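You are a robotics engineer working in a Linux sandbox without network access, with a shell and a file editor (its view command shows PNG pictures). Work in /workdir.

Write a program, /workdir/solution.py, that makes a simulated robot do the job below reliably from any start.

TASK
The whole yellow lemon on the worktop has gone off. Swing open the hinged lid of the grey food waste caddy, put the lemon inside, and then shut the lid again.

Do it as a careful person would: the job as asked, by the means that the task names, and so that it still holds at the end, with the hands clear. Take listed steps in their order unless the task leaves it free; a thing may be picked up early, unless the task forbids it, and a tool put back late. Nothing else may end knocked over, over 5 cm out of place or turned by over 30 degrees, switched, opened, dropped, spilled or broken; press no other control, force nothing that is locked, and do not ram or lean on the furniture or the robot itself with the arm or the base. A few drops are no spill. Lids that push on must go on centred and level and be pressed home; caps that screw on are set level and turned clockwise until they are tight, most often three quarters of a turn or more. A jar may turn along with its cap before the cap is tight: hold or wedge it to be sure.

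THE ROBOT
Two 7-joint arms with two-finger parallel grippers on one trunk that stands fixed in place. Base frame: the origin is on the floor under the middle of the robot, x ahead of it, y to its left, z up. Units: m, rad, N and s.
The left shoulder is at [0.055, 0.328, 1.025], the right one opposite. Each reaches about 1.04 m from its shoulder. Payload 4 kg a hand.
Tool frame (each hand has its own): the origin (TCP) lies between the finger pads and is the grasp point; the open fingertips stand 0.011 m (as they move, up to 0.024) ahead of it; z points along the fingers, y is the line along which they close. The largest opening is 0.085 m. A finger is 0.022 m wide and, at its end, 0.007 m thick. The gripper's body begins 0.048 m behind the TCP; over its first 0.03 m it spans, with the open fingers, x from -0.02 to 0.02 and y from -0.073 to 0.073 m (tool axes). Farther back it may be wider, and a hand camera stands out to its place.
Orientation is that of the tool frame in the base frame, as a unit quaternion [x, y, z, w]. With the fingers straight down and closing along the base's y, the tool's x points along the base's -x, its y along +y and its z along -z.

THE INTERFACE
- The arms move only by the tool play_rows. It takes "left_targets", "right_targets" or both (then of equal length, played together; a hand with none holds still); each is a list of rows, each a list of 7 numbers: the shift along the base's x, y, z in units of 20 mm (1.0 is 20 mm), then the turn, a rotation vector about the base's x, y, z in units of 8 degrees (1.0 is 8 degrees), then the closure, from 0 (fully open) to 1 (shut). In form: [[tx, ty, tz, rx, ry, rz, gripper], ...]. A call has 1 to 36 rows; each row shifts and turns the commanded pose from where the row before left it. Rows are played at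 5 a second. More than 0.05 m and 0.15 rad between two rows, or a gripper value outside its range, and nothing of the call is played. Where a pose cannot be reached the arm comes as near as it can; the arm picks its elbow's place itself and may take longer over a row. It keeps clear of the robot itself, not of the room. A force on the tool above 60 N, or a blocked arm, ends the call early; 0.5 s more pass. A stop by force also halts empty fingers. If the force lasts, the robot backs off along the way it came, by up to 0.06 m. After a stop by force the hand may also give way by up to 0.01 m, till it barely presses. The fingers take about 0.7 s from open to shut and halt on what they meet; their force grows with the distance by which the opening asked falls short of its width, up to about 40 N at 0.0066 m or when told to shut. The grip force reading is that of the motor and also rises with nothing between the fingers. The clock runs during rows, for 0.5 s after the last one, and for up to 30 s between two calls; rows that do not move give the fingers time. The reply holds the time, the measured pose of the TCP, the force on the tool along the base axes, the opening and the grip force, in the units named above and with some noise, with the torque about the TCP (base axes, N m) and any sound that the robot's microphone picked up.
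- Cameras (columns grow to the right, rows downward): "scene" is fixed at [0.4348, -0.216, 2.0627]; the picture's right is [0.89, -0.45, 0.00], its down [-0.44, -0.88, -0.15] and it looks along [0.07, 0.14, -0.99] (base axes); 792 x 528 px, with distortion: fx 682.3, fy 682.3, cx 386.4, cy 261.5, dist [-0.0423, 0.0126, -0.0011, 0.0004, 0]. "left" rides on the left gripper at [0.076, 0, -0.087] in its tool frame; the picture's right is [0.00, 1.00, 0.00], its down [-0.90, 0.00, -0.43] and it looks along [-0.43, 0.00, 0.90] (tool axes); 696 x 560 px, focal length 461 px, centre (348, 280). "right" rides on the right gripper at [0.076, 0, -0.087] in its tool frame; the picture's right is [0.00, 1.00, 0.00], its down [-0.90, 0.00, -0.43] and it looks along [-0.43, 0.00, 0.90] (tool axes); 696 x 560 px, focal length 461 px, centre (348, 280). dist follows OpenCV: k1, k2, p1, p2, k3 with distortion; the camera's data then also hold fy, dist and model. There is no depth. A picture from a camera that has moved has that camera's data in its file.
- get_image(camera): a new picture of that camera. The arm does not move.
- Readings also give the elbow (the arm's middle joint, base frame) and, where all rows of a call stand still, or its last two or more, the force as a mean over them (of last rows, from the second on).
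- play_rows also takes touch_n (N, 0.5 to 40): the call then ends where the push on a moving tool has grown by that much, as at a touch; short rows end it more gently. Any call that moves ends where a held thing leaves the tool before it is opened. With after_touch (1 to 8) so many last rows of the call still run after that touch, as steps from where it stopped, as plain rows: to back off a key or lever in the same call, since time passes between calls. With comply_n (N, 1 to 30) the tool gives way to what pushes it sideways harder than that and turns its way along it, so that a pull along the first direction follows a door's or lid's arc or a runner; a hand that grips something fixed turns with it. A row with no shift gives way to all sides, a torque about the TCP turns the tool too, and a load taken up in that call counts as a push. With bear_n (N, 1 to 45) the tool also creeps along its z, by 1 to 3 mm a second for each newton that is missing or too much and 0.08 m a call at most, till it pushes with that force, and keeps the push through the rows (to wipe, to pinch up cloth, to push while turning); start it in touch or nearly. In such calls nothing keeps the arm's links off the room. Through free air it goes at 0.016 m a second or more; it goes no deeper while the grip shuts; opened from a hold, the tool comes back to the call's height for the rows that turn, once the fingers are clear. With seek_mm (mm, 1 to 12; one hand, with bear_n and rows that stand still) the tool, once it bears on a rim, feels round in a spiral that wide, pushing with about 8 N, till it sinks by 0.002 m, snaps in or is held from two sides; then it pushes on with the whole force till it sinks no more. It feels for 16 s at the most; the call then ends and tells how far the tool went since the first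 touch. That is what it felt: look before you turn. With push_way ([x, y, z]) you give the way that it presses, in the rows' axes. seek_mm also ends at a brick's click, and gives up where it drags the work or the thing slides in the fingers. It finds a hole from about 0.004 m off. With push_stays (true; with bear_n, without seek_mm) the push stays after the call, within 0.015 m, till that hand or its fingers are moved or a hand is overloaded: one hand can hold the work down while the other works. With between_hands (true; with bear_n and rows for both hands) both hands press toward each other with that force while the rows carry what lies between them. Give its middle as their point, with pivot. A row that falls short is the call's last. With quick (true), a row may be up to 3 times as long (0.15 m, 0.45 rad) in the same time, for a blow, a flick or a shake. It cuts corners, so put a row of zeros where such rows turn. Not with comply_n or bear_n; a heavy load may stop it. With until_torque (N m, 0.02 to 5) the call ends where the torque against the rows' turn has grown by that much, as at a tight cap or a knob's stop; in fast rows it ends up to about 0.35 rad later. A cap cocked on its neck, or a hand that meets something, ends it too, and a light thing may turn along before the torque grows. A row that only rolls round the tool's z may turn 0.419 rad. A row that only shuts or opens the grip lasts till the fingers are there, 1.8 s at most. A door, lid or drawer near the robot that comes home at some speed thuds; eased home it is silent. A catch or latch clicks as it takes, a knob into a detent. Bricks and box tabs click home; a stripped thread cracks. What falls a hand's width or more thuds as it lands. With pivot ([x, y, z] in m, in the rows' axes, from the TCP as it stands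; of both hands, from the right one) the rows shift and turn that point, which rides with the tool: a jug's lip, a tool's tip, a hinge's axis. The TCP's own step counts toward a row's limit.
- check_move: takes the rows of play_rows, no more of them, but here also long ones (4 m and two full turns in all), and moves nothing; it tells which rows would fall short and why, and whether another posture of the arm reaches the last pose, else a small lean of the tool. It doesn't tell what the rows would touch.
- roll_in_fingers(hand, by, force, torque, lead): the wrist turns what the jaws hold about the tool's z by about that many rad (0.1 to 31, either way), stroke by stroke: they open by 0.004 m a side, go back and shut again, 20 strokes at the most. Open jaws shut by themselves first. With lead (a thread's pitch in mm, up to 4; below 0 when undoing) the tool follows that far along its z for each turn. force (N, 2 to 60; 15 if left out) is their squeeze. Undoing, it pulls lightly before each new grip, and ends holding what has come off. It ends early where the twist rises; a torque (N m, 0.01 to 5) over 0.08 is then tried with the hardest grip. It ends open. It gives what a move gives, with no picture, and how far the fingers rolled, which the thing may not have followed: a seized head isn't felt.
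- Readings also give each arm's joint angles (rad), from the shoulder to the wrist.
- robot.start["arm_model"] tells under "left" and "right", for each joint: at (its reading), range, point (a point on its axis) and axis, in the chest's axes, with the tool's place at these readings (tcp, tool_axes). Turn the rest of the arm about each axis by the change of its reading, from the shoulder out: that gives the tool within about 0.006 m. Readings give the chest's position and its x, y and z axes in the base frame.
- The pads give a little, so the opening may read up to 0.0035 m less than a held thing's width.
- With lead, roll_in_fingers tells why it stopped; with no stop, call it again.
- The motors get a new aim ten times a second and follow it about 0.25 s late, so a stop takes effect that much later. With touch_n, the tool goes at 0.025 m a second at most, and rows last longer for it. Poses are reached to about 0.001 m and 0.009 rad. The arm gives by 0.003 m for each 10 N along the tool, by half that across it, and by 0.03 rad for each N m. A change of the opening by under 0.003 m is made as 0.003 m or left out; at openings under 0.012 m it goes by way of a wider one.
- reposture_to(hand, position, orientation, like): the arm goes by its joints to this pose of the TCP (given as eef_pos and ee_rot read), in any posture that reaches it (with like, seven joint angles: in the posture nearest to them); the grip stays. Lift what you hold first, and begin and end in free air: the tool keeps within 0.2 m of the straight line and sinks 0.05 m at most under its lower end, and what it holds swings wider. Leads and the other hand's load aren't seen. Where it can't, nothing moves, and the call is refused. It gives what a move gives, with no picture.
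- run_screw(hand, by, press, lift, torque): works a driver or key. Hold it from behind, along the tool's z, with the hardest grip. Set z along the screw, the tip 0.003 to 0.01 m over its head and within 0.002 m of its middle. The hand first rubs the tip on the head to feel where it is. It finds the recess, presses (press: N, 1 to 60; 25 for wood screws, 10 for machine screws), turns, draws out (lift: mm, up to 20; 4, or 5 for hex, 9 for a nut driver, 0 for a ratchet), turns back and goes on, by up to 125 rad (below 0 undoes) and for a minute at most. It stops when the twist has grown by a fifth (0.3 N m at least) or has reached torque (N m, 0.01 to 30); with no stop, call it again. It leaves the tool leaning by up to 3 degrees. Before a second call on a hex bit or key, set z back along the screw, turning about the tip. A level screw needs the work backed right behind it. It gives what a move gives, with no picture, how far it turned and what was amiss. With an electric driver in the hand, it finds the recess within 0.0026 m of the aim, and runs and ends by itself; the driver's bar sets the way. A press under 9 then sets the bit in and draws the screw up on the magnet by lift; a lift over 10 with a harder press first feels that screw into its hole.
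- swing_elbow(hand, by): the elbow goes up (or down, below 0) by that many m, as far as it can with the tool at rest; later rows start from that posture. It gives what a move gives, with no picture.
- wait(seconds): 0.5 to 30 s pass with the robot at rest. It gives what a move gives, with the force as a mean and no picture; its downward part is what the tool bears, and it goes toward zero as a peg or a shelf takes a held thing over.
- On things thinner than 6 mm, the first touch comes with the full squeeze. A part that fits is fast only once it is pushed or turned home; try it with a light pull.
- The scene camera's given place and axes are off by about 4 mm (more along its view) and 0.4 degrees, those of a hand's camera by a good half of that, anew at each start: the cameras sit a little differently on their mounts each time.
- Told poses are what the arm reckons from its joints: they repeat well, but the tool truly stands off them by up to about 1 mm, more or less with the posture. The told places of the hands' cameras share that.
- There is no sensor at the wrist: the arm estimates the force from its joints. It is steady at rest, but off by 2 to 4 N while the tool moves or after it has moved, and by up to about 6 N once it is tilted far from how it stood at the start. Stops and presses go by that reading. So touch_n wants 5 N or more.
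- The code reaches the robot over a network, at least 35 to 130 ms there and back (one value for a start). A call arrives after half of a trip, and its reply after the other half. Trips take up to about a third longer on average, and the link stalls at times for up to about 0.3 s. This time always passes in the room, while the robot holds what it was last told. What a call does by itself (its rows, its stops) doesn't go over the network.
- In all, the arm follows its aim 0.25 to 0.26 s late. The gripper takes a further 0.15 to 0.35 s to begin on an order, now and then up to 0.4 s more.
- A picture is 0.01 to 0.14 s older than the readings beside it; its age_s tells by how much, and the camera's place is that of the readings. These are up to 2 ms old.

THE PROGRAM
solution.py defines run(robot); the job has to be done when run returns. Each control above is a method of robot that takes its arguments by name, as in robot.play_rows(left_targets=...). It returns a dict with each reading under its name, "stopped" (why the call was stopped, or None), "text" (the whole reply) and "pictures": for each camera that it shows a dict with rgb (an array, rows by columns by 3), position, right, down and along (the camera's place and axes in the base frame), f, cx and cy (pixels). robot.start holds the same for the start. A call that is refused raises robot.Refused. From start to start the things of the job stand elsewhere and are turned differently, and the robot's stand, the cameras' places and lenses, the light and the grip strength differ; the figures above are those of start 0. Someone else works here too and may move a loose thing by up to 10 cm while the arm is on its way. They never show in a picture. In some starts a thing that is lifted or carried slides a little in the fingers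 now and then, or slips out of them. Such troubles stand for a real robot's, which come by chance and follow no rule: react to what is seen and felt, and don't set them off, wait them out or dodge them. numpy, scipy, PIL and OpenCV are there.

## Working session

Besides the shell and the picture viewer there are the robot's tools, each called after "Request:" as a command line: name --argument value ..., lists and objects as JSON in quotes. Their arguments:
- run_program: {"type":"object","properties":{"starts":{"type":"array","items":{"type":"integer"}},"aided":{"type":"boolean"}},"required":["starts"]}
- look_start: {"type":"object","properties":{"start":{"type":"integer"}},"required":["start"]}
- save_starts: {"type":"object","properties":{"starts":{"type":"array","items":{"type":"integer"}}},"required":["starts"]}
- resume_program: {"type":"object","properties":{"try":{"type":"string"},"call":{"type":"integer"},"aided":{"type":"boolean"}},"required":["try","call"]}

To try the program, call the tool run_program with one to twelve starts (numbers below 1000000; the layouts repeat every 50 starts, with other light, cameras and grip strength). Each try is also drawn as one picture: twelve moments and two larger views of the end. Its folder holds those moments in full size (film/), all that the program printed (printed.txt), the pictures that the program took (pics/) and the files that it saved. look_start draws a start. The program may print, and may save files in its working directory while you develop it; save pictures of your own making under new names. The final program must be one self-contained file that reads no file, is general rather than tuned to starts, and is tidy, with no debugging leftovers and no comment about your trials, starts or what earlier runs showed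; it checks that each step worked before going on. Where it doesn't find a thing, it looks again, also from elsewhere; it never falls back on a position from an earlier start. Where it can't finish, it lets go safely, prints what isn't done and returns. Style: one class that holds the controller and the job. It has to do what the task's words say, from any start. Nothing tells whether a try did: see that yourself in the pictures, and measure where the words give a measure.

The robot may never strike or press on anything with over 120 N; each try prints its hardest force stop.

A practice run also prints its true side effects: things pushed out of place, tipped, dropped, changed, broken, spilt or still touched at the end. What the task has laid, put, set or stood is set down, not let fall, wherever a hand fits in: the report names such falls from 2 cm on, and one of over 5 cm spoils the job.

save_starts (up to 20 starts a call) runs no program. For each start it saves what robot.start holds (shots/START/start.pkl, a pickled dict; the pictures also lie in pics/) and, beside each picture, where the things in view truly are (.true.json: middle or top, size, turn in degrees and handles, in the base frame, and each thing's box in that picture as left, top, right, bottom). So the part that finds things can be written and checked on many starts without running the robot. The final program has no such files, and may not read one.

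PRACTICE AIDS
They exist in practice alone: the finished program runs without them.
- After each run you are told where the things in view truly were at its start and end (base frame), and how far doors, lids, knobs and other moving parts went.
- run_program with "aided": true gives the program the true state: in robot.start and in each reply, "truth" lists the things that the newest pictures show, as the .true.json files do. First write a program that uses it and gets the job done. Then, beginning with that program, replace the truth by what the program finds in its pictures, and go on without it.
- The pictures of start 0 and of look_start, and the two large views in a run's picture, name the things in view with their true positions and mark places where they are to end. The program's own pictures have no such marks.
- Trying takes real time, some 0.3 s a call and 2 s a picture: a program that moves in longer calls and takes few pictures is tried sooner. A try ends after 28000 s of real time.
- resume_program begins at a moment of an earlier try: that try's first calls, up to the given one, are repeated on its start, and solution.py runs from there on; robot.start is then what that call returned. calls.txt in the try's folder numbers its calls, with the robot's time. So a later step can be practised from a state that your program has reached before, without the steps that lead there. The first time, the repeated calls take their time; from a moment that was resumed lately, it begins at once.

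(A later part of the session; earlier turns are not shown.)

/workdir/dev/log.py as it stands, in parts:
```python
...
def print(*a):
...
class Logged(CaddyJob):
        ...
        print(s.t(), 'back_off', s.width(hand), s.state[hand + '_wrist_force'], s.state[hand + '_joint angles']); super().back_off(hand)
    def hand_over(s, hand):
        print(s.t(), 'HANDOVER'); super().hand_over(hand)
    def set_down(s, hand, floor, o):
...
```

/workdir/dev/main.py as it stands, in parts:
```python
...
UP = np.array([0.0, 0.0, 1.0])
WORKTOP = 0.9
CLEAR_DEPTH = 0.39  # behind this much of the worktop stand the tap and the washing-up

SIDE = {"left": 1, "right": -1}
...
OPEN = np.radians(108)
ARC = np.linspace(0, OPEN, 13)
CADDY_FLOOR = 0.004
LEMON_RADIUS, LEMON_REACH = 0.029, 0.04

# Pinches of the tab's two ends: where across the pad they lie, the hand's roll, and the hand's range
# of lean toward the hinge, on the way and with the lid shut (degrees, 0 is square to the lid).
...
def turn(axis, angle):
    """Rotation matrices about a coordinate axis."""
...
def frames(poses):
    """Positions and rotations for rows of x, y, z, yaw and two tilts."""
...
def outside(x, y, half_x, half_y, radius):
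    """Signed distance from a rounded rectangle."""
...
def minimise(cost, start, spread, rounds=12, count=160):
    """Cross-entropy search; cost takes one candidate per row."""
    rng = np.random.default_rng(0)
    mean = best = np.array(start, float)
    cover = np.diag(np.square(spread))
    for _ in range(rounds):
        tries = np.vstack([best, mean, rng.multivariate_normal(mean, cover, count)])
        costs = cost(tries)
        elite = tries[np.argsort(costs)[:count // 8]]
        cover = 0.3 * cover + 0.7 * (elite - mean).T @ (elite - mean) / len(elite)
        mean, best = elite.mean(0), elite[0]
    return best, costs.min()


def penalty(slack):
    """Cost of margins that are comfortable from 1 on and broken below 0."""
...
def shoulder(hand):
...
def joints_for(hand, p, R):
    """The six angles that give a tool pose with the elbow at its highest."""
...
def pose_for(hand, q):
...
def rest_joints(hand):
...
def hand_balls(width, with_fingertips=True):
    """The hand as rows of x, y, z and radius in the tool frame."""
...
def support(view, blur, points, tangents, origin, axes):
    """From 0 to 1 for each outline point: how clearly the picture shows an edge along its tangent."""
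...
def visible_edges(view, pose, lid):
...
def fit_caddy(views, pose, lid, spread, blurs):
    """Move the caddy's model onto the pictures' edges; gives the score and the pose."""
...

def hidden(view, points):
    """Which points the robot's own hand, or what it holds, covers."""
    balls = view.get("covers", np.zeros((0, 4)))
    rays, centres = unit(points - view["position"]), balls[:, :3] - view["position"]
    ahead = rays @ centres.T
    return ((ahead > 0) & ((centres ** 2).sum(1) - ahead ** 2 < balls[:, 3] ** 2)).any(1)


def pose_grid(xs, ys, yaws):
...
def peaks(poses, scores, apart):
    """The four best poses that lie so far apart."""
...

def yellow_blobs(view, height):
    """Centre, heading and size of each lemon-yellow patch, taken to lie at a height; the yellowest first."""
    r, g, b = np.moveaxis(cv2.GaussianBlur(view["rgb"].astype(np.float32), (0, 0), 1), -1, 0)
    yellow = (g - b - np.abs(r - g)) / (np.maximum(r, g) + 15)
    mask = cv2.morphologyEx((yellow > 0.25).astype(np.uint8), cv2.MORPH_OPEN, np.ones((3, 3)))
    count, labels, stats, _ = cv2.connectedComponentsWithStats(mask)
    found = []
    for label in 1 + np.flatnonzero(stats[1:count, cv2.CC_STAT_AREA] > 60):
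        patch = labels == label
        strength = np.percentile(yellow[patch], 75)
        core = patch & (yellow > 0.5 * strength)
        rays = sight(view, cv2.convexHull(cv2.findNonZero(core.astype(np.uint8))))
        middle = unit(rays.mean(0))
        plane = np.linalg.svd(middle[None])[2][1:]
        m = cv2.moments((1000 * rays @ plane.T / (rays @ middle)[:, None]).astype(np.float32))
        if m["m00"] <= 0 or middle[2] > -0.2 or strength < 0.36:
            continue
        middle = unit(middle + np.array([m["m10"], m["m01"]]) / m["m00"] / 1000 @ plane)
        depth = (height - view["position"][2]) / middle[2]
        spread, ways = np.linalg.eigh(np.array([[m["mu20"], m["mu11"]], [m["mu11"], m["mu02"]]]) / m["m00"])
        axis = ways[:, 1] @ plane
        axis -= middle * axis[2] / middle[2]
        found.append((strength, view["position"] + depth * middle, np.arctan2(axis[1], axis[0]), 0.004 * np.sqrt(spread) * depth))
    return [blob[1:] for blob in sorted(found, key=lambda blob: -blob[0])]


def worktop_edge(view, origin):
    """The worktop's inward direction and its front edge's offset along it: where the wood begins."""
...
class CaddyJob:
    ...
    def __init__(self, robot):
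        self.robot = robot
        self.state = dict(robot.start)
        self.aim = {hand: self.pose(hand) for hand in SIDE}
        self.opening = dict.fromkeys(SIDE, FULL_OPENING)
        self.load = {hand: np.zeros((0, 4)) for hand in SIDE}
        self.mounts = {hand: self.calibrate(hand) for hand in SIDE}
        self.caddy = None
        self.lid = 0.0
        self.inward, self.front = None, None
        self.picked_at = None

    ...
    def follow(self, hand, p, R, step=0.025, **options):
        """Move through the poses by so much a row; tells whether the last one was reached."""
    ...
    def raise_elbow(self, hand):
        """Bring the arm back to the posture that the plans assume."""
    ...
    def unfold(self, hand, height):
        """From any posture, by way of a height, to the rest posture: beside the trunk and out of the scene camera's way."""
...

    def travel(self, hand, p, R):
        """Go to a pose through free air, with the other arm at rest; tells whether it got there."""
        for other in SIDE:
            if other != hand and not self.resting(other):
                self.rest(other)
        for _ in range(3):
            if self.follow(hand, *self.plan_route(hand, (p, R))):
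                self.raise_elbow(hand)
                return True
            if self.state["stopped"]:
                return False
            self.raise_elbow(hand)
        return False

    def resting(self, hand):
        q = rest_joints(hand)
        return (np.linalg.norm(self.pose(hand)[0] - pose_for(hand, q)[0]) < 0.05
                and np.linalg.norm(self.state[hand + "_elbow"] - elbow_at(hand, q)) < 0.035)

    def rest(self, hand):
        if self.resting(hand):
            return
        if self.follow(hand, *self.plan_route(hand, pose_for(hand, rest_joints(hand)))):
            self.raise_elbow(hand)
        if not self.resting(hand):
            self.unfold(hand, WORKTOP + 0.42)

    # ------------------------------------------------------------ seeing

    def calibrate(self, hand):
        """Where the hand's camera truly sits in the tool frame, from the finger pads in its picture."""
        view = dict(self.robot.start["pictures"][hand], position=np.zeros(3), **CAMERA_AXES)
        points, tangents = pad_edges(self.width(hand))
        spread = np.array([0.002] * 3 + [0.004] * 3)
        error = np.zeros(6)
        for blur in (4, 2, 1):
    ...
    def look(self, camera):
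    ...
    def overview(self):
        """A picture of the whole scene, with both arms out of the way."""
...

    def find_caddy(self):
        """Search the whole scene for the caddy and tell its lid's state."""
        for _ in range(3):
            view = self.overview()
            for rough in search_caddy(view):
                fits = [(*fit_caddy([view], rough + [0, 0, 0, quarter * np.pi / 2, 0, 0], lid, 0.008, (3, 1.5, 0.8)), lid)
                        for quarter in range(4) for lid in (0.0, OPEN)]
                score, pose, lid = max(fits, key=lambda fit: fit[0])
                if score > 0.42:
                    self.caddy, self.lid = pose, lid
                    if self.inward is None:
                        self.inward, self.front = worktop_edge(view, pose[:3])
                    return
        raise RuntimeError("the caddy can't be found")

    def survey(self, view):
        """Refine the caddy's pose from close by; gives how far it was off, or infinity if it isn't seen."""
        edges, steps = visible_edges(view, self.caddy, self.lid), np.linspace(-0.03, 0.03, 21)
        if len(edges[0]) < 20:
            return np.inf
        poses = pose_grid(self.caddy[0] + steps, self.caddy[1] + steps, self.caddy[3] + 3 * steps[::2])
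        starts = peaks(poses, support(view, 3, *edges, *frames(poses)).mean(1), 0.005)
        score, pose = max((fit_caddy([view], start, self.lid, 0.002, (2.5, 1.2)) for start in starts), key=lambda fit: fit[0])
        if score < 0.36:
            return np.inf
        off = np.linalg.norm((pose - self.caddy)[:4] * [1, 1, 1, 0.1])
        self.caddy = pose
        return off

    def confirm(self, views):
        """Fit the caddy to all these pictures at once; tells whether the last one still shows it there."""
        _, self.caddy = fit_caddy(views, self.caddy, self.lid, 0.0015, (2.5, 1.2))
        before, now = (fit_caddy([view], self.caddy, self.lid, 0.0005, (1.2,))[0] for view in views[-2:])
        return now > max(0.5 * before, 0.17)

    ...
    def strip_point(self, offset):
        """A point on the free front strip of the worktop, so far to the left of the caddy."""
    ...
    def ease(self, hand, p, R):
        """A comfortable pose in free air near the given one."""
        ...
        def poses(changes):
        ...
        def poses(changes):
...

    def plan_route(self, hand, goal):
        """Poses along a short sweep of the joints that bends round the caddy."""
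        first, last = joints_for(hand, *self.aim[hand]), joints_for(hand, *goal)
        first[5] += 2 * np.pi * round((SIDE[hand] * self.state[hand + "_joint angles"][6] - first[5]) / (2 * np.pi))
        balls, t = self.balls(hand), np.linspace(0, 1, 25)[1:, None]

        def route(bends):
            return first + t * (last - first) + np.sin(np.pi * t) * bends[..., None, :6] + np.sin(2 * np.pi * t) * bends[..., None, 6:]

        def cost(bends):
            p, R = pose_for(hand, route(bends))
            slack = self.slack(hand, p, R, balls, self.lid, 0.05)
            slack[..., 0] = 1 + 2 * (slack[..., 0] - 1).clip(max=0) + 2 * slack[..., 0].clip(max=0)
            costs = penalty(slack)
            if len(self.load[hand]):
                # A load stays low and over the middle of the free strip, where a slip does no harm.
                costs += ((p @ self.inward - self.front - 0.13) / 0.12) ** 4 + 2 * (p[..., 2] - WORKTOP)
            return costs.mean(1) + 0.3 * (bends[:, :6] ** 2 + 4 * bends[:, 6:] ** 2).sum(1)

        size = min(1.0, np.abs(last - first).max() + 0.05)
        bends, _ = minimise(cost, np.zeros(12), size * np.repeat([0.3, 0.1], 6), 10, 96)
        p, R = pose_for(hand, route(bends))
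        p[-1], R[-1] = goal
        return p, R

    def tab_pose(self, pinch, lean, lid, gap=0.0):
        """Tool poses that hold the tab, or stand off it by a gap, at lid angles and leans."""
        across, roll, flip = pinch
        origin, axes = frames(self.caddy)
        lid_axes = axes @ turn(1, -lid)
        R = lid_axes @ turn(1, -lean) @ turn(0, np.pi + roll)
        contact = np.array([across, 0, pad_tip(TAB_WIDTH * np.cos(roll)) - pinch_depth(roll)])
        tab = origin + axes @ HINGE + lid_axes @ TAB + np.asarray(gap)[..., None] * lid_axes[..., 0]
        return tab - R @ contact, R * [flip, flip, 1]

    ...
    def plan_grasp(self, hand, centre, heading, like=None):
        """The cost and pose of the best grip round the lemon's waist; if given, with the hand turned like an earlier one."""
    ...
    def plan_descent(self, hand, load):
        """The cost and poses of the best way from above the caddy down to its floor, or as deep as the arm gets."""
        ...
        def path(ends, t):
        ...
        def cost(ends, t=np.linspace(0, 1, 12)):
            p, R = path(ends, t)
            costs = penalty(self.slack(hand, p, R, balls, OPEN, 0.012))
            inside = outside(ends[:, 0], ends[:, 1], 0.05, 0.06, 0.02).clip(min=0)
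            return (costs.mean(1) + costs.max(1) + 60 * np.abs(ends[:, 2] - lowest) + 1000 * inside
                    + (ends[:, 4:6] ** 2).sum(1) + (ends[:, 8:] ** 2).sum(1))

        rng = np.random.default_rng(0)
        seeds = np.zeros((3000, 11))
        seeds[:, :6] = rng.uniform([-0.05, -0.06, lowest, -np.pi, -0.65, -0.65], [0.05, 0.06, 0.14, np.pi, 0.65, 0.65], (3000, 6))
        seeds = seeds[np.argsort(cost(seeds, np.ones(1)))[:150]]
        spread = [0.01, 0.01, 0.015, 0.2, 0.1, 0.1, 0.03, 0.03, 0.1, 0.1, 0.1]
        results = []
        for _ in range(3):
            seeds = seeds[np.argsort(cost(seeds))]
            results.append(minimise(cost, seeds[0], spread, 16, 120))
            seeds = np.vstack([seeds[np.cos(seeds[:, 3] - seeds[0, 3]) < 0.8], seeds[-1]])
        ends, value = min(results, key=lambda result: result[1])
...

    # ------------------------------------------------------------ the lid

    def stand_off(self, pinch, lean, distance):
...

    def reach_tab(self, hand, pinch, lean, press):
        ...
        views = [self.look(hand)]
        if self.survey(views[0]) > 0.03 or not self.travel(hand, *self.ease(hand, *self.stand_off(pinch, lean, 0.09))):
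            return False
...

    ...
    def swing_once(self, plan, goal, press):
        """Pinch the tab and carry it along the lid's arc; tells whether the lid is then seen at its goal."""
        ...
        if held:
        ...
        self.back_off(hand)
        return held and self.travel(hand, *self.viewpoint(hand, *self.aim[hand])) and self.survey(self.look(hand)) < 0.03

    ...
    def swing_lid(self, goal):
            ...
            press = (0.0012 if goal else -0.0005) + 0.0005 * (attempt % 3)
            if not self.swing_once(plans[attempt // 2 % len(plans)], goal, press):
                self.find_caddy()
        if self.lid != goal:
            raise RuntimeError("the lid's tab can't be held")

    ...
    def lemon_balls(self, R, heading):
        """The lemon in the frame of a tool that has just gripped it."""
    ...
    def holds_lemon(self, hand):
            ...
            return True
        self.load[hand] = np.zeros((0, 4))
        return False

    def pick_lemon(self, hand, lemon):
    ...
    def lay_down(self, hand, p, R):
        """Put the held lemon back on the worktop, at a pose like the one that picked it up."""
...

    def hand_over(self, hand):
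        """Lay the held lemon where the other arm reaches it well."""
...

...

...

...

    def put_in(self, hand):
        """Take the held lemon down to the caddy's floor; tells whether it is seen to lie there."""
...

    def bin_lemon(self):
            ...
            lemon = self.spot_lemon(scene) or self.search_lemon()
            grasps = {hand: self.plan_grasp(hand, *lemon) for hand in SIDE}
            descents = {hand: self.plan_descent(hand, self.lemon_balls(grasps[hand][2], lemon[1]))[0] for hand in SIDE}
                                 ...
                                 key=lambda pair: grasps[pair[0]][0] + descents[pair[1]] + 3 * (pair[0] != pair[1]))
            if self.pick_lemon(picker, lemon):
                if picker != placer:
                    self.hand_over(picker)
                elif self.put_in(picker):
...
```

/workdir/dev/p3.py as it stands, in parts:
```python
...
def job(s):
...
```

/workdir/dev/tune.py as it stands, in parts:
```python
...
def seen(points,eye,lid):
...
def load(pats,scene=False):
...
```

```bash
cd /workdir; python - <<'E'
s=open('dev/main.py').read()
a=s.index("    def plan_route(self, hand, goal):"); b=s.index("    def tab_pose(self")
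s=s[:a]+'''    def plan_route(self, hand, first, goal, load):
        """The cost and poses of a short sweep from joint angles round the caddy to a pose; infinite if it would touch."""
        last, balls = joints_for(hand, *goal), np.vstack([hand_balls(0.08), load])

        def route(bends, count):
            t = np.linspace(0, 1, count)[:, None]
            bow = np.sin(np.pi * t) * bends[..., None, :6] + np.sin(2 * np.pi * t) * bends[..., None, 6:]
            return pose_for(hand, first + t * (last - first) + bow)

        def cost(bends):
            p, R = route(bends, 31)
            slack = self.slack(hand, p, R, balls, self.lid, 0.05)
            # Half a stride is taken off each gap, so that the thin lid can't hide between two poses.
            gap = slack[..., 0] - np.linalg.norm(np.gradient(p, axis=1), axis=-1) / 2 / 0.05
            slack[..., 0] = 1 + 2 * (gap - 1).clip(max=0) + 2 * gap.clip(max=0)
            costs = penalty(slack)
            if len(load):
                # A load stays low and over the middle of the free strip, where a slip does least harm.
                costs += ((p @ self.inward - self.front - 0.13) / 0.12) ** 4 + 2 * (p[..., 2] - WORKTOP)
            return costs.mean(1) + 0.3 * (bends[:, :6] ** 2 + 4 * bends[:, 6:] ** 2).sum(1)

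        spread = min(1.0, np.abs(last - first).max() + 0.05) * np.repeat([0.3, 0.1], 6)
        for scatter in (0, 1.5, 2.5):
            seeds = scatter * spread * RANDOM.normal(size=(300 if scatter else 1, 12))
            bends, value = minimise(cost, seeds[cost(seeds).argmin()], spread, 14, 96)
            p, R = route(bends, 100)
            gaps = 0.05 * self.slack(hand, p, R, balls, self.lid, 0.05)[:, 0]
            if gaps.min() > min(0.015, gaps[0], max(gaps[-1], 0)) - 0.003:
                p[-1], R[-1] = goal
                return value, p[1:], R[1:]
        return np.inf, None, None

'''+s[b:]
s=s.replace('''WORKTOP = 0.9
''','''RANDOM = np.random.default_rng(0)
WORKTOP = 0.9
''',1)
s=s.replace('''    rng = np.random.default_rng(0)
    mean = best''','''    mean = best''').replace("rng.multivariate_normal","RANDOM.multivariate_normal")
s=s.replace('''        rng = np.random.default_rng(0)
        seeds = np.zeros((3000, 11))''','''        seeds = np.zeros((3000, 11))''').replace("rng.uniform","RANDOM.uniform")
open('dev/main.py','w').write(s)
E
cat > dev/r2.py <<'E'
import sys,time; sys.path.insert(0,'/workdir/dev')
from p3 import *
from multiprocessing import Pool
np.set_printoptions(precision=2,suppress=True,linewidth=220)
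NO=np.zeros((0,4))
def scene(k):
    rng=np.random.default_rng(k); j,w=job(k%30); j.lid=OPEN
    if k<30: return j,(w.true_lemon,w.true_axis)
    along=np.cross(UP,j.inward); c=j.caddy[:3]+along*rng.uniform(-.07,.07); c+=(j.front+rng.uniform(.075,.19)-c@j.inward)*j.inward
    j.caddy=np.r_[c,rng.uniform(-np.pi,np.pi),0,0]; o,A=frames(j.caddy)
    while True:
        l=c+along*rng.uniform(.14,.62); l+=(j.front+rng.uniform(.03,.22)-l@j.inward)*j.inward; l[2]=.929
        if outside(*((l-o)@A)[:2],.095,.108,.035)>.06 and l@along<.47: return j,(l,rng.uniform(0,np.pi))
def appraise(j,h,lemon):
    g,p,R=j.plan_grasp(h,*lemon); load=j.lemon_balls(R,lemon[1]); d,P,RR=j.plan_descent(h,load)
    f=j.plan_route(h,rest_joints(h),j.ease(h,p-.11*R[:,2],R),NO)[0]
    c=j.plan_route(h,joints_for(h,p+.05*UP,R),(P[0],RR[0]),load)[0]
    return g,f,c,d
def work(k):
    j,lemon=scene(k); t=time.time(); r={h:appraise(j,h,lemon) for h in SIDE}; o,A=frames(j.caddy)
    return k,j.caddy,lemon[0],((lemon[0]-o)@A)[:2],r,time.time()-t
if __name__=='__main__':
    with Pool(2) as p:
        for k,c,l,lc,r,t in p.imap(work,range(int(sys.argv[1]),int(sys.argv[2]))):
            best=min(sum(v) for v in r.values())
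            if k<30 or best>5: print(k,c[:2],'%4.0f'%np.degrees(c[3]),l[:2],lc,'L',np.array(r['left']),'R',np.array(r['right']),'best %.1f  %.0fs'%(best,t),flush=True)
E
OMP_NUM_THREADS=1 timeout 570 python dev/r2.py 0 200
```

```text
0 [ 0.58 -0.19]   28 [0.53 0.05] [0.07 0.23] L [0.   0.   0.44 0.11] R [0.   0.06 0.42 1.03] best 0.5  2s
1 [ 0.71 -0.32]  -83 [0.62 0.18] [-0.51 -0.03] L [0.   0.   1.   8.33] R [0.13 0.06 0.75 0.04] best 1.0  2s
2 [0.65 0.06]  -93 [0.61 0.3 ] [-0.24 -0.06] L [0.   0.02 0.91 0.02] R [0.69 0.28 1.5  0.06] best 1.0  2s
3 [ 0.6  -0.21] -155 [0.71 0.25] [-0.29 -0.37] L [0.01 0.   0.48 0.2 ] R [22.77  0.25  0.99  0.01] best 0.7  2s
4 [ 0.66 -0.24] -135 [0.72 0.18] [-0.35 -0.26] L [0.06 0.   0.54 1.8 ] R [0.32 0.09 0.53 0.01] best 0.9  2s
5 [ 0.58 -0.31]  -59 [0.54 0.22] [-0.47  0.23] L [0.   0.   1.55 7.44] R [0.07 0.05 0.75 0.  ] best 0.9  2s
6 [ 0.61 -0.36]  143 [0.6  0.11] [ 0.29 -0.37] L [0.   0.   0.4  6.47] R [0.09 0.01 0.4  0.  ] best 0.5  2s
7 [ 0.42 -0.53]   54 [ 0.67 -0.23] [ 0.39 -0.02] L [0.91 0.   0.43 8.73] R [0.   0.04 0.41 0.  ] best 0.5  2s
8 [ 0.68 -0.26] -160 [0.7 0.1] [-0.14 -0.34] L [0.12 0.   0.42 2.27] R [0.18 0.04 0.42 0.03] best 0.7  2s
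9 [ 0.67 -0.41]  -83 [0.63 0.07] [-0.48  0.02] L [ 0.    0.    1.24 10.13] R [0.05 0.05 0.74 0.02] best 0.9  2s
10 [ 0.62 -0.09]  143 [0.55 0.35] [ 0.32 -0.31] L [0.   0.   0.39 0.1 ] R [0.65 0.03 0.45 0.01] best 0.5  2s
11 [ 0.57 -0.12] -139 [0.61 0.33] [-0.32 -0.32] L [0.   0.   0.55 0.07] R [0.6  0.2  0.56 0.  ] best 0.6  2s
12 [ 0.59 -0.25]  -62 [0.49 0.14] [-0.38  0.1 ] L [0.   0.   0.94 5.65] R [0.   0.07 0.77 0.  ] best 0.8  2s
13 [ 0.63 -0.2 ]   48 [0.65 0.27] [0.36 0.3 ] L [0.   0.   0.39 0.27] R [0.74 0.03 0.45 0.09] best 0.7  2s
14 [ 0.56 -0.28]  -91 [0.53 0.04] [-0.31 -0.03] L [0.   0.   0.98 0.73] R [0.   0.14 0.78 0.  ] best 0.9  2s
15 [ 0.56 -0.26]  -68 [0.5  0.32] [-0.56  0.17] L [0.   0.   1.09 3.75] R [0.23 0.04 0.68 0.  ] best 0.9  2s
16 [ 0.65 -0.07]    9 [0.68 0.11] [0.06 0.17] L [0.12 0.05 1.4  0.25] R [0.31 0.16 1.54 2.52] best 1.8  2s
17 [ 0.64 -0.15]  -12 [0.62 0.31] [-0.12  0.44] L [0.   0.   0.68 1.39] R [0.8  0.16 0.69 0.22] best 1.9  2s
18 [ 0.61 -0.2 ]  -75 [0.71 0.09] [-0.25  0.18] L [0.24 0.   1.04 1.03] R [2.68 2.5  5.71 0.  ] best 2.3  2s
19 [ 0.58 -0.26]  -74 [0.51 0.17] [-0.43  0.05] L [0.   0.   1.01 3.69] R [0.01 0.07 0.72 0.  ] best 0.8  2s
20 [ 0.65 -0.12]  -49 [0.57 0.08] [-0.2   0.07] L [0.01 0.03 1.23 5.04] R [0.14 0.23 1.23 0.01] best 1.6  2s
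21 [ 0.64 -0.15]  -42 [0.69 0.33] [-0.29  0.39] L [0.   0.   0.92 6.38] R [1.08 0.08 0.88 0.01] best 2.0  2s
22 [0.61 0.01]  162 [0.54 0.39] [ 0.18 -0.33] L [0.   0.   0.39 0.03] R [1.06 0.04 0.54 0.02] best 0.4  2s
23 [ 0.71 -0.22] -155 [0.74 0.39] [-0.29 -0.54] L [0.02 0.   0.42 2.06] R [5.56 0.05 0.68 0.05] best 2.5  2s
24 [ 0.66 -0.24] -129 [0.67 0.41] [-0.5 -0.4] L [0.   0.   0.57 1.46] R [12.81  0.09  0.96  0.01] best 2.0  2s
25 [ 0.56 -0.27]   24 [0.54 0.06] [0.11 0.31] L [0.   0.   0.41 0.24] R [0.   0.02 0.4  0.4 ] best 0.7  2s
26 [ 0.69 -0.22]    4 [0.59 0.04] [-0.08  0.27] L [0.   0.   0.62 2.08] R [0.   0.14 0.52 3.84] best 2.7  2s
27 [ 0.65 -0.36]   83 [0.71 0.12] [ 0.48 -0.  ] L [0.01 0.   0.43 7.56] R [1.22 0.04 0.55 0.  ] best 1.8  2s
28 [ 0.67 -0.29]   26 [0.64 0.35] [0.25 0.59] L [0.   0.   0.4  3.56] R [1.54 0.02 0.55 0.91] best 3.0  2s
29 [ 0.67 -0.31]  158 [0.58 0.19] [ 0.27 -0.43] L [0.   0.   0.41 5.5 ] R [0.08 0.01 0.4  0.01] best 0.5  2s
47 [ 0.73 -0.12]  -13 [0.78 0.07] [0.01 0.2 ] L [2.58 0.07 2.57 4.22] R [38.09  2.87 17.4   0.52] best 9.4  2s
68 [ 0.74 -0.26]   62 [0.78 0.18] [0.41 0.17] L [0.09 0.   0.43 7.47] R [36.36  0.07  0.83  0.04] best 8.0  2s
139 [ 0.6  -0.27] -129 [ 0.67 -0.09] [-0.18 -0.06] L [4.43 0.07 2.93 0.56] R [9.33 0.64 3.12 0.  ] best 8.0  2s
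143 [ 0.75 -0.23]    2 [0.73 0.22] [-0.01  0.45] L [0.01 0.   0.49 7.24] R [1.81 0.03 0.69 4.91] best 7.4  2s
181 [ 0.7  -0.28]  -18 [0.77 0.15] [-0.07  0.43] L [0.23 0.   0.73 8.06] R [5.63 0.16 1.76 0.89] best 8.4  2s
```

```bash
cd /workdir; python - <<'E'
import pickle,numpy as np
np.set_printoptions(precision=3,suppress=True,linewidth=200)
R=pickle.load(open('/workdir/dev/ls2.pkl','rb'))
for name,i,lid,res,tp in R:
    if name=='016_start4':
        print(lid,tp)
        for r in res: print('  ',r[0],r[1],'%.1f %.2f %.0f'%(r[2],r[3],(r[4]-.25).sum()),r[6])
far=[(round(float((r[4]-.25).sum())),name,lid) for name,i,lid,res,tp in R for r in res if np.linalg.norm((r[6]-tp)[:2])>.04]
print(sorted(far)[-10:])
E
grep -E 'find_caddy|survey' runs/016_start4/log.txt runs/016_start4/printed.txt 2>/dev/null | cut -c1-200 | head
```

```text
0 [ 0.663 -0.243  0.9   -2.356  0.     0.   ]
   0 0 0.0 0.42 34 [ 0.666 -0.26   0.9    0.783  0.001 -0.   ]
   0 0 1.9 0.21 -12 [ 0.665 -0.264  0.9    0.795 -0.002  0.   ]
   0 1 0.0 0.25 -1 [ 0.663 -0.241  0.9    2.38  -0.    -0.001]
   0 1 1.9 0.22 -8 [ 0.67  -0.276  0.9    2.36  -0.    -0.001]
   0 2 0.0 0.47 42 [ 0.666 -0.259  0.9    3.926 -0.     0.001]
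   0 2 1.9 0.30 16 [ 0.664 -0.263  0.9    3.92  -0.    -0.001]
   0 3 0.0 0.25 1 [ 0.68  -0.258  0.9    5.524  0.     0.002]
   0 3 1.9 0.18 -22 [ 0.681 -0.271  0.9    5.537 -0.001 -0.   ]
   1 0 0.0 0.23 -3 [ 0.224 -0.059  0.9    0.007 -0.    -0.001]
   1 0 1.9 0.15 -30 [ 0.222 -0.095  0.9    0.04   0.001 -0.   ]
   1 1 0.0 0.17 -15 [ 0.212 -0.073  0.9    1.562 -0.    -0.002]
   1 1 1.9 0.15 -31 [ 0.221 -0.074  0.9    1.92   0.001  0.   ]
   1 2 0.0 0.17 -15 [ 0.226 -0.078  0.9    3.134  0.    -0.002]
   1 2 1.9 0.15 -28 [ 0.227 -0.073  0.9    3.13  -0.    -0.001]
   1 3 0.0 0.17 -15 [ 0.212 -0.069  0.9    4.726 -0.    -0.001]
   1 3 1.9 0.12 -40 [ 0.216 -0.085  0.9    4.975  0.    -0.   ]
108 [ 0.663 -0.24   0.9   -2.356  0.     0.   ]
   0 0 0.0 0.46 41 [ 0.673 -0.246  0.9    0.792 -0.001  0.001]
   0 0 1.9 0.29 12 [ 0.67  -0.253  0.9    0.862  0.001  0.001]
   0 1 0.0 0.41 32 [ 0.672 -0.24   0.9    2.363 -0.001 -0.002]
   0 1 1.9 0.31 18 [ 0.682 -0.256  0.9    2.353  0.001  0.001]
   0 2 0.0 0.44 36 [ 0.676 -0.243  0.9    3.916 -0.     0.002]
   0 2 1.9 0.41 48 [ 0.669 -0.25   0.9    3.879 -0.003  0.001]
   0 3 0.0 0.35 19 [ 0.673 -0.24   0.9    5.451 -0.    -0.001]
   0 3 1.9 0.28 10 [ 0.67  -0.244  0.9    5.502  0.001  0.   ]
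   1 0 0.0 0.22 -6 [ 0.225 -0.079  0.9   -0.003 -0.001 -0.001]
   1 0 1.9 0.15 -30 [ 0.221 -0.059  0.9    0.002  0.    -0.001]
   1 1 0.0 0.17 -15 [ 0.212 -0.073  0.9    1.565 -0.    -0.003]
   1 1 1.9 0.15 -30 [ 0.216 -0.079  0.9    1.804 -0.     0.   ]
   1 2 0.0 0.17 -14 [ 0.226 -0.078  0.9    3.133  0.    -0.001]
   1 2 1.9 0.14 -30 [ 0.226 -0.072  0.9    3.118  0.001  0.001]
   1 3 0.0 0.17 -15 [ 0.212 -0.069  0.9    4.73  -0.    -0.001]
   1 3 1.9 0.11 -43 [ 0.224 -0.078  0.9    4.833 -0.001  0.   ]
[(14, '020_start14', 108), (15, '014_start0', 108), (17, '022_start8', 108), (18, '014_start0', 108), (20, '022_start27', 108), (20, '022_start8', 108), (21, '022_start8', 108), (27, '022_start8', 108), (34, '020_start13', 108), (40, '020_start13', 108)]
runs/016_start4/printed.txt: 20.2 find_caddy [ 0.666 -0.259  0.9    3.926 -0.     0.001] 0 true [ 0.663 -0.243] lid -0 xy err [  3. -16.] tab err(u,s,n) [ 9.8 13.6 -0. ]
runs/016_start4/printed.txt: 27.7 survey 0.0189 score 0.55 true [ 0.663 -0.243] lid -0 xy err [3. 3.] tab err(u,s,n) [-3.8  0.4  0.8]
runs/016_start4/printed.txt: 57.0 survey 0.0035 score 0.58 true [ 0.663 -0.24 ] lid 108 xy err [-0. -1.] tab err(u,s,n) [-1.4  1.2  1.5]
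runs/016_start4/printed.txt: 92.1 survey 0.0009 score 0.51 true [ 0.663 -0.24 ] lid 108 xy err [-0. -1.] tab err(u,s,n) [-0.8  2.7 -1.5]
runs/016_start4/printed.txt:121.9 survey 0.0017 score 0.59 true [ 0.663 -0.24 ] lid 108 xy err [1. 0.] tab err(u,s,n) [-0.4  1.1  2.9]
runs/016_start4/printed.txt:151.4 survey 0.0011 score 0.52 true [ 0.662 -0.242] lid -0 xy err [2. 2.] tab err(u,s,n) [-2.9  0.8  1.5]
```

View /workdir/shots/4/pics/000_scene.png

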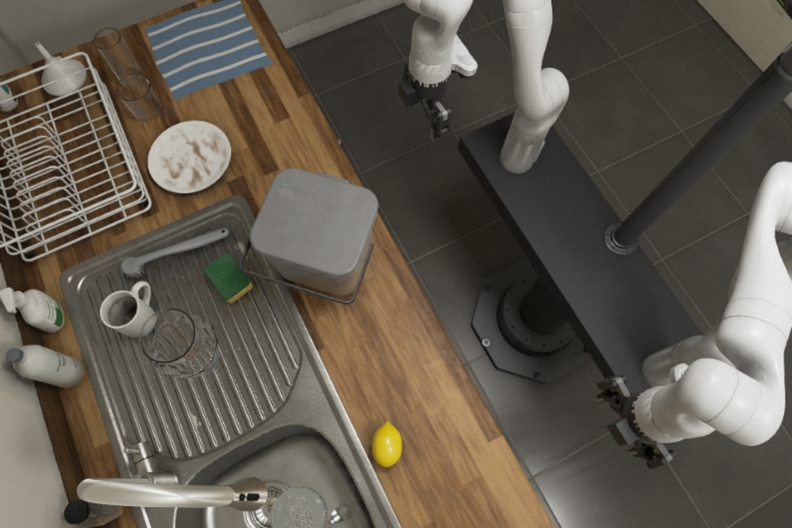

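```bash
cd /workdir; cat > dev/ls4.py <<'E'
import sys,pickle,glob,time; sys.path.insert(0,'/workdir/dev')
from main import *
from multiprocessing import Pool
def ev(view,pose,lid):
    e=visible_edges(view,pose,lid)
    return (support(view,1.2,*e,*frames(pose))-.25).sum() if len(e[0])>=20 else 0.
def work(f):
    out=[]; V=pickle.load(open(f,'rb')); prev=None
    for i,v in enumerate(V):
        c,l=v['truth'].get('food waste caddy'),v['truth'].get('food waste caddy lid')
        first=v['why']!='reach_tab' or prev!='reach_tab'; prev=v['why']
        if not(c and l) or v['why'] not in('reach_tab','swing_once','put_in') or round(l['now']) not in (0,108) or not first: continue
        view=v['view']; tp=np.r_[c['centre'][:2],.9,np.radians(c['yaw']-90),0,0]; lid=OPEN if l['now']>50 else 0.
        r=[]
        for flip,L in ((0,lid),(np.pi,lid),(0,OPEN-lid)):
            sc,p=fit_caddy([view],tp+[0,0,0,flip,0,0],L,.003,(2.5,1.2)); r+= [sc,ev(view,p,L)]
        view.pop('gradients',None)
        out.append((f.split('/')[-2],i,v['why'],round(l['now']),*r))
    return out
if __name__=='__main__':
    fs=[f for f in sorted(glob.glob('/workdir/runs/*/views.pkl')) if f.split('/')[-2][:3] in('016','020','022')]
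    with Pool(2) as p: R=sum(p.map(work,fs),[])
    for why in ('reach_tab','swing_once','put_in'):
        for lid in (0,108):
            X=[r for r in R if r[2]==why and r[3]==lid]
            if not X: continue
            a=np.array([r[4:] for r in X]); f=lambda x:np.round(np.percentile(x,[0,5,50,100]),2)
            print(why,lid,len(X),'score',f(a[:,0]),'ev',f(a[:,1]),'\n    -flip',f(a[:,1]-a[:,3]),'-otherlid',f(a[:,1]-a[:,5]),'otherlid score',f(a[:,4]))
    for r in R:
        if r[5]-max(r[7],r[9])<5: print(r[:4],np.round(r[4:],2))
E
OMP_NUM_THREADS=1 timeout 570 python dev/ls4.py
```

```text
reach_tab 0 48 score [0.16 0.42 0.52 0.6 ] ev [-12.69  28.25  43.67  56.36] 
    -flip [-0.26  3.43 10.09 15.22] -otherlid [14.49 30.16 46.18 71.84] otherlid score [0.12 0.17 0.21 0.31]
reach_tab 108 37 score [0.43 0.43 0.56 0.64] ev [ 29.63  31.42  76.39 117.42] 
    -flip [ 30.6   35.65  72.41 107.57] -otherlid [39.19 42.47 54.02 71.47] otherlid score [0.09 0.1  0.4  0.57]
swing_once 0 27 score [0.43 0.45 0.51 0.6 ] ev [28.74 32.15 42.26 56.29] 
    -flip [ 1.3   2.96  8.53 15.71] -otherlid [33.96 34.6  45.03 72.92] otherlid score [0.16 0.16 0.21 0.32]
swing_once 108 33 score [0.41 0.44 0.52 0.62] ev [ 27.9   32.17  69.24 103.31] 
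    -flip [ 19.81  34.79  62.43 107.37] -otherlid [34.99 37.54 52.24 69.28] otherlid score [0.1  0.1  0.38 0.56]
put_in 108 58 score [0.4  0.47 0.53 0.64] ev [12.22 16.14 30.37 49.8 ] 
    -flip [-2.5   1.51  8.75 17.73] -otherlid [-2.52  5.53 18.92 36.03] otherlid score [0.21 0.25 0.41 0.65]
('016_start10', 13, 'swing_once', 0) [  0.5   41.45   0.53  40.16   0.17 -21.99]
('016_start18', 5, 'reach_tab', 0) [  0.16 -12.69   0.17 -12.43   0.12 -27.18]
('016_start18', 17, 'swing_once', 0) [ 0.58 49.51  0.55 44.75  0.26  3.22]
('016_start26', 8, 'put_in', 108) [ 0.53 12.22  0.39 11.1   0.54 14.74]
('016_start26', 9, 'put_in', 108) [ 0.49 15.02  0.34  8.57  0.53 13.26]
('020_start13', 8, 'put_in', 108) [ 0.52 14.97  0.38 10.02  0.55 10.79]
('020_start17', 8, 'put_in', 108) [ 0.51 20.07  0.47 19.76  0.49 11.25]
('020_start17', 9, 'put_in', 108) [ 0.51 26.27  0.45 28.77  0.47 14.  ]
('020_start19', 13, 'swing_once', 0) [ 0.56 48.61  0.54 43.96  0.23 -3.89]
('020_start21', 8, 'put_in', 108) [ 0.46 16.34  0.43 11.96  0.52 10.57]
('020_start6', 1, 'reach_tab', 0) [  0.51  42.36   0.53  38.99   0.17 -18.31]
('020_start6', 13, 'swing_once', 0) [  0.48  38.27   0.51  36.03   0.16 -23.6 ]
('022_start11', 1, 'reach_tab', 0) [  0.55  48.74   0.53  44.15   0.18 -17.76]
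('022_start22', 1, 'reach_tab', 0) [  0.55  49.65   0.58  46.33   0.21 -10.44]
('022_start23', 1, 'reach_tab', 0) [ 0.51 42.82  0.52 39.28  0.21 -9.59]
('022_start25', 12, 'put_in', 108) [ 0.51 27.58  0.46 24.87  0.39 13.01]
('022_start25', 13, 'put_in', 108) [ 0.5  30.65  0.46 29.07  0.42 16.74]
('022_start27', 13, 'put_in', 108) [ 0.52 18.13  0.44 15.32  0.27  1.42]
```

```bash
cd /workdir; for s in 8 23; do grep -vE '^ *[0-9.]+ at ' runs/022_start$s/log.txt | cut -c1-150 | head -14; echo; done
```

```text
 20.3 find_caddy [ 0.682 -0.261  0.9    3.492  0.     0.001] 0 true [ 0.679 -0.261] lid -0 xy err [3. 0.] tab err(u,s,n) [-2.7  1.9 -0.1]
 20.3 SWING 1.4 right [ 0.009  0.    -1.   ] [ -65. -105. -140. -175.]
 28.0 survey 0.0028 score 0.52 true [ 0.679 -0.261] lid -0 xy err [2. 2.] tab err(u,s,n) [-2.5 -0.7 -0.2]
 29.7 confirm True score 0.54 true [ 0.679 -0.261] lid -0 xy err [2. 2.] tab err(u,s,n) [-2.5 -0.7 -0. ]
 31.8 confirm True score 0.27 true [ 0.664 -0.199] lid -0 xy err [ 16. -61.] tab err(u,s,n) [ 5.4 70.1  0.9]
 37.1 grip right 0.0655 0.0653 0.8 [-1.1, -0.1, 3.4]
 37.1 back_off 0.0653 [-1.1, -0.1, 3.4] [-0.183, 0.051, 0.054, 2.243, -1.944, 0.559, 2.262]
 42.0 swing False
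 47.3 find_caddy [ 0.672 -0.2    0.9    3.451  0.001  0.   ] 0 true [ 0.668 -0.2  ] lid -0 xy err [ 4. -0.] tab err(u,s,n) [-2.7  2.1 -0.3]
 47.3 SWING 3.5 right [ 0.009  0.    -1.   ] [ -52.5  -90.  -130.  -170. ]
 55.5 survey 0.0028 score 0.54 true [ 0.668 -0.2  ] lid -0 xy err [2. 1.] tab err(u,s,n) [-1.3 -1.4  0.9]
 57.0 confirm True score 0.54 true [ 0.668 -0.2  ] lid -0 xy err [2. 2.] tab err(u,s,n) [-1.5 -1.   0.9]
 59.1 confirm True score 0.54 true [ 0.668 -0.2  ] lid -0 xy err [2. 1.] tab err(u,s,n) [-1.3 -0.9  1.2]
 64.3 grip right 0.0655 0.07 23.4 [-1.4, 0.9, 3.5]

 20.5 find_caddy [ 0.714 -0.214  0.9    3.598 -0.    -0.   ] 0 true [ 0.71  -0.222] lid -0 xy err [4. 8.] tab err(u,s,n) [-6.6 -4.3 -0. ]
 20.5 SWING 1.1 right [0.009 0.    1.   ] [ -72.5 -115.  -155.  -195. ]
 29.0 survey 0.0075 score 0.52 true [ 0.71  -0.222] lid -0 xy err [2. 1.] tab err(u,s,n) [-2.   0.8  0.6]
 31.8 confirm True score 0.60 true [ 0.71  -0.222] lid -0 xy err [4. 2.] tab err(u,s,n) [-2.9  0.8 -0.6]
 34.0 confirm False score 0.26 true [ 0.679 -0.17 ] lid -0 xy err [ 34. -51.] tab err(u,s,n) [-6.1 67.7 -0.8]
 34.0 back_off 0.0852 [-4.2, 0.4, 1.0] [-0.525, 0.15, -0.232, 2.267, -2.018, 0.789, -0.656]
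 39.0 swing False
 44.9 find_caddy [ 0.683 -0.162  0.9    3.53   0.001  0.   ] 0 true [ 0.679 -0.17 ] lid -0 xy err [4. 8.] tab err(u,s,n) [-6.5 -4.4 -0.2]
 44.9 SWING 3.3 right [ 0.009  0.    -1.   ] [ -52.5  -90.  -130.  -170. ]
 53.7 survey 0.0076 score 0.52 true [ 0.679 -0.17 ] lid -0 xy err [3. 1.] tab err(u,s,n) [-2.6  0.   0.9]
 55.2 confirm True score 0.52 true [ 0.679 -0.17 ] lid -0 xy err [2. 1.] tab err(u,s,n) [-2.4 -0.3  1.2]
 57.4 confirm True score 0.48 true [ 0.679 -0.17 ] lid -0 xy err [2. 1.] tab err(u,s,n) [-0.4 -0.4  0.5]
 63.7 grip right 0.0655 0.07 21.2 [-4.1, -0.5, 2.7]
 71.1   .. right None [("right joints allow a turn about the tool's z of", [3.665, -3.316])] [-5.3, 2.1, 6.9] [-0.044  1.439  3.082] 0.014 [0.098, 0.4
```

```bash
cd /workdir; python - <<'E'
s=open('dev/main.py').read()
def rep(a,b,n=1):
    global s
    assert s.count(a)==n,(s.count(a),a); s=s.replace(a,b)
def between(a,b,new):
    global s
    i=s.index(a); j=s.index(b,i); s=s[:i]+new+s[j:]

rep('''LEMON_RADIUS, LEMON_REACH = 0.029, 0.04
''','''LEMON_RADIUS, LEMON_REACH = 0.029, 0.04
NO_LOAD = np.zeros((0, 4))
''')
rep('view.get("covers", np.zeros((0, 4)))','view.get("covers", ())') if False else None
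rep('self.load = {hand: np.zeros((0, 4)) for hand in SIDE}','self.load = dict.fromkeys(SIDE, NO_LOAD)')
rep('self.load[hand] = np.zeros((0, 4))','self.load[hand] = NO_LOAD',2)

rep('''def hidden(view, points):''','''def evidence(view, pose, lid):
    """How much more of the caddy's outline the picture shows than chance would; fair between open and shut."""
    edges = visible_edges(view, pose, lid)
    return (support(view, 1.2, *edges, *frames(pose)) - 0.25).sum() if len(edges[0]) else 0.0


def hidden(view, points):''')
rep('''def yellow_blobs(view, height):''','''def search_near(view, pose, lid, span):
    """Rough poses of the caddy within a span of a known one."""
    edges, steps = visible_edges(view, pose, lid), np.linspace(-span, span, 25)
    if len(edges[0]) < 20:
        return []
    poses = pose_grid(pose[0] + steps, pose[1] + steps, pose[3] + 3 * steps[::2])
    return peaks(poses, support(view, 3, *edges, *frames(poses)).mean(1), span / 7)


def yellow_blobs(view, height):''')

between('    def find_caddy(self):','    def confirm(self','''    def find_caddy(self):
        """Find the caddy in the scene, first of all near where it last was, and tell its lid's state."""
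        for attempt in range(3):
            view = self.overview()
            if self.caddy is not None and not attempt:
                guesses = [(rough, lid) for lid in (0.0, OPEN) for rough in search_near(view, self.caddy, lid, 0.13)]
            else:
                guesses = [(rough + quarter * QUARTER_TURN, lid)
                           for rough in search_caddy(view) for quarter in range(4) for lid in (0.0, OPEN)]
            fits = [(fit_caddy([view], rough, lid, 0.008, (3, 1.5, 0.8))[1], lid) for rough, lid in guesses]
            best = max(fits, key=lambda fit: evidence(view, *fit), default=None)
            if best and evidence(view, *best) > 20:
                self.caddy, self.lid = best
                if self.inward is None:
                    self.inward, self.front = worktop_edge(view, self.caddy[:3])
                return
        raise RuntimeError("the caddy can't be found")

    def survey(self, view):
        """Refine the caddy's pose from close by; gives how far it was off, or infinity if it isn't seen."""
        fits = [fit_caddy([view], rough, self.lid, 0.002, (2.5, 1.2)) for rough in search_near(view, self.caddy, self.lid, 0.036)]
        score, pose = max(fits, key=lambda fit: fit[0], default=(0.0, None))
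        if score < 0.36:
            return np.inf
        if not self.lid:
            # The shut caddy looks much the same from behind.
            _, about = fit_caddy([view], pose + 2 * QUARTER_TURN, 0.0, 0.003, (2.5, 1.2))
            if evidence(view, about, 0.0) > evidence(view, pose, 0.0) + 4:
                pose = about
        off = np.linalg.norm((pose - self.caddy)[:4] * [1, 1, 1, 0.1])
        self.caddy = pose
        return off

''')
rep('''CADDY_FLOOR = 0.004
''','''CADDY_FLOOR = 0.004
QUARTER_TURN = np.array([0, 0, 0, np.pi / 2, 0, 0])
''')
rep("if self.survey(views[0]) > 0.03 or","if self.survey(views[0]) > 0.045 or")
rep("and self.survey(self.look(hand)) < 0.03","and self.survey(self.look(hand)) < 0.045")
rep('''            if not self.swing_once(plans[attempt // 2 % len(plans)], goal, press):
                self.find_caddy()
''','''            swung = self.swing_once(plans[attempt // 2 % len(plans)], goal, press)
            if not (swung and goal):
                self.find_caddy()
''')

between('    def travel(self, hand, p, R):','    def resting(self','''    def sweep(self, hand, p, R):
        """Go round the caddy to a pose and raise the elbow there; tells whether it got there."""
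        first = joints_for(hand, *self.aim[hand])
        first[5] += 2 * np.pi * round((SIDE[hand] * self.state[hand + "_joint angles"][6] - first[5]) / (2 * np.pi))
        cost, *poses = self.plan_route(hand, first, (p, R), self.load[hand])
        arrived = np.isfinite(cost) and self.follow(hand, *poses)
        if not self.state["stopped"]:
            self.raise_elbow(hand)
        return arrived

    def travel(self, hand, p, R):
        """Go to a pose through free air, with the other arm at rest; tells whether it got there."""
        for other in set(SIDE) - {hand}:
            self.rest(other)
        for _ in range(3):
            if self.sweep(hand, p, R):
                return True
            if self.state["stopped"]:
                break
        return False

''')
between('    def rest(self, hand):','    # ------------------------------------------------------------ seeing','''    def rest(self, hand):
        if not self.resting(hand):
            self.sweep(hand, *pose_for(hand, rest_joints(hand)))
        if not self.resting(hand):
            self.unfold(hand, WORKTOP + 0.45)

''')
rep("self.unfold(hand, WORKTOP + 0.42)","self.unfold(hand, WORKTOP + 0.45)")

rep('''    # ------------------------------------------------------------ the lid
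''','''    def appraise(self, hand, lemon):
        """What it costs a hand to fetch the lemon, to carry it over the caddy and to take it down inside."""
        grasp, p, R = self.plan_grasp(hand, *lemon)
        load = self.lemon_balls(R, lemon[1])
        descent, ps, Rs = self.plan_descent(hand, load)
        fetch = self.plan_route(hand, rest_joints(hand), self.ease(hand, p - 0.11 * R[:, 2], R), NO_LOAD)[0]
        carry = self.plan_route(hand, joints_for(hand, p + 0.05 * UP, R), (ps[0], Rs[0]), load)[0]
        return grasp + fetch, carry, descent

    # ------------------------------------------------------------ the lid
''')
between('    def hand_over(self, hand):','    def put_in(self','''    def hand_over(self, hand, heading):
        """Lay the held lemon beside the caddy, where and how the other arm takes it best."""
        (other,), (p, R) = set(SIDE) - {hand}, self.picked_at
        side, options = np.sign((p - self.caddy[:3]) @ np.cross(UP, self.inward)), []
        for offset in (0.22, 0.27, 0.33, 0.4):
            spot = self.strip_point(side * offset) * [1, 1, 0] + p[2] * UP
            bearing = np.arctan2(*(spot - shoulder(other))[1::-1])
            turned = turn(2, (bearing - heading + np.pi / 2) % np.pi - np.pi / 2) @ R
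            cost = penalty(self.slack(hand, spot + 0.04 * UP, turned, self.balls(hand), self.lid, 0.03))
            options.append((cost + sum(self.appraise(other, (spot, bearing))), spot, turned))
        self.lay_down(hand, *min(options, key=lambda option: option[0])[1:])

''')
between('''            grasps = {hand: self.plan_grasp''','''            if self.pick_lemon(picker''','''            costs = {hand: self.appraise(hand, lemon) for hand in SIDE}
            ways = {(a, b): costs[a][0] + (costs[a][1] if a == b else 4.5) + costs[b][2] for a in SIDE for b in SIDE}
            picker, placer = min(ways, key=ways.get)
''')
rep("self.hand_over(picker)","self.hand_over(picker, lemon[1])")
open('dev/main.py','w').write(s)
l=open('dev/log.py').read()
l=l.replace('''    def hand_over(s, hand):
        print(s.t(), 'HANDOVER'); super().hand_over(hand)''','''    def hand_over(s, hand, h):
        print(s.t(), 'HANDOVER'); super().hand_over(hand, h)
    def appraise(s, hand, lemon):
        r = super().appraise(hand, lemon); print(s.t(), 'appraise', hand, lemon[0], np.array(r)); return r
    def plan_route(s, hand, first, goal, load):
        r = super().plan_route(hand, first, goal, load)
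        if __import__('inspect').stack()[1].function == 'sweep':
            print(s.t(), 'route', hand, '%.2f' % r[0], 'NO ROUTE !!' if r[1] is None else 'gap %.0f' % (50 * s.slack(hand, r[1], r[2], s.balls(hand), s.lid, .05)[:, 0].min()))
        return r''')
open('dev/log.py','w').write(l)
E
grep -n "zeros((0, 4))" dev/main.py; python -m pyflakes dev/main.py 2>/dev/null; cat > dev/fc.py <<'E'
import sys,pickle,glob,time; sys.path.insert(0,'/workdir/dev')
from p3 import *
from multiprocessing import Pool
def work(f):
    out=[]; V=pickle.load(open(f,'rb')); seen=set(); rng=np.random.default_rng(len(V)); j,_=job(0)
    for i,v in enumerate(V):
        c,l=v['truth'].get('food waste caddy'),v['truth'].get('food waste caddy lid')
        if not(c and l) or v['camera']!='scene' or round(l['now']) not in (0,108) or round(l['now']) in seen: continue
        seen.add(round(l['now'])); view=v['view']; tp=np.r_[c['centre'][:2],.9,np.radians(c['yaw']-90),0,0]
        n=[0]
        def ov(): n[0]+=1; return view
        j.overview=ov
        for mode in ('new','near','near'):
            a=rng.uniform(0,7); n[0]=0
            j.caddy=None if mode=='new' else tp+[.1*np.cos(a),.1*np.sin(a),0,rng.uniform(-.25,.25),0,0]; t=time.time()
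            try: j.find_caddy()
            except RuntimeError: out.append('%s %d %s NOT FOUND'%(f,l['now'],mode)); continue
            e=np.linalg.norm((j.caddy-tp)[:2]); ok=e<.02 and np.cos(j.caddy[3]-tp[3])>.995 and abs(np.degrees(j.lid)-l['now'])<5
            out.append((ok,mode,round(l['now']),evidence(view,j.caddy,j.lid),time.time()-t,n[0],f.split('/')[-2],e,np.degrees(j.caddy[3]-tp[3])%360,j.lid))
        view.pop('gradients',None)
    return out
if __name__=='__main__':
    by={}
    for f in sorted(glob.glob('/workdir/runs/*/views.pkl')):
        if f.split('/')[-2][:3] not in('017','018','019'): by[f.split('start')[-1]]=f
    with Pool(2) as p: R=sum(p.map(work,list(by.values())),[])
    for r in R:
        if isinstance(r,str) or not r[0]: print(r)
    for m in('new','near'):
        for l in(0,108):
            X=[r for r in R if not isinstance(r,str) and r[0] and r[1]==m and r[2]==l]; print(m,l,len(X),np.round(np.percentile([r[3] for r in X],[0,10,50]),0),'t %.1f'%np.mean([r[4] for r in X]),max(r[5] for r in X))
E
OMP_NUM_THREADS=1 timeout 570 python dev/fc.py
```

```text
28:NO_LOAD = np.zeros((0, 4))
314:    balls = view.get("covers", np.zeros((0, 4)))
new 0 30 [53. 58. 72.] t 5.6 1
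new 108 30 [ 65.  91. 109.] t 5.7 1
near 0 60 [53. 58. 72.] t 2.5 1
near 108 60 [ 74.  91. 109.] t 2.5 1
```

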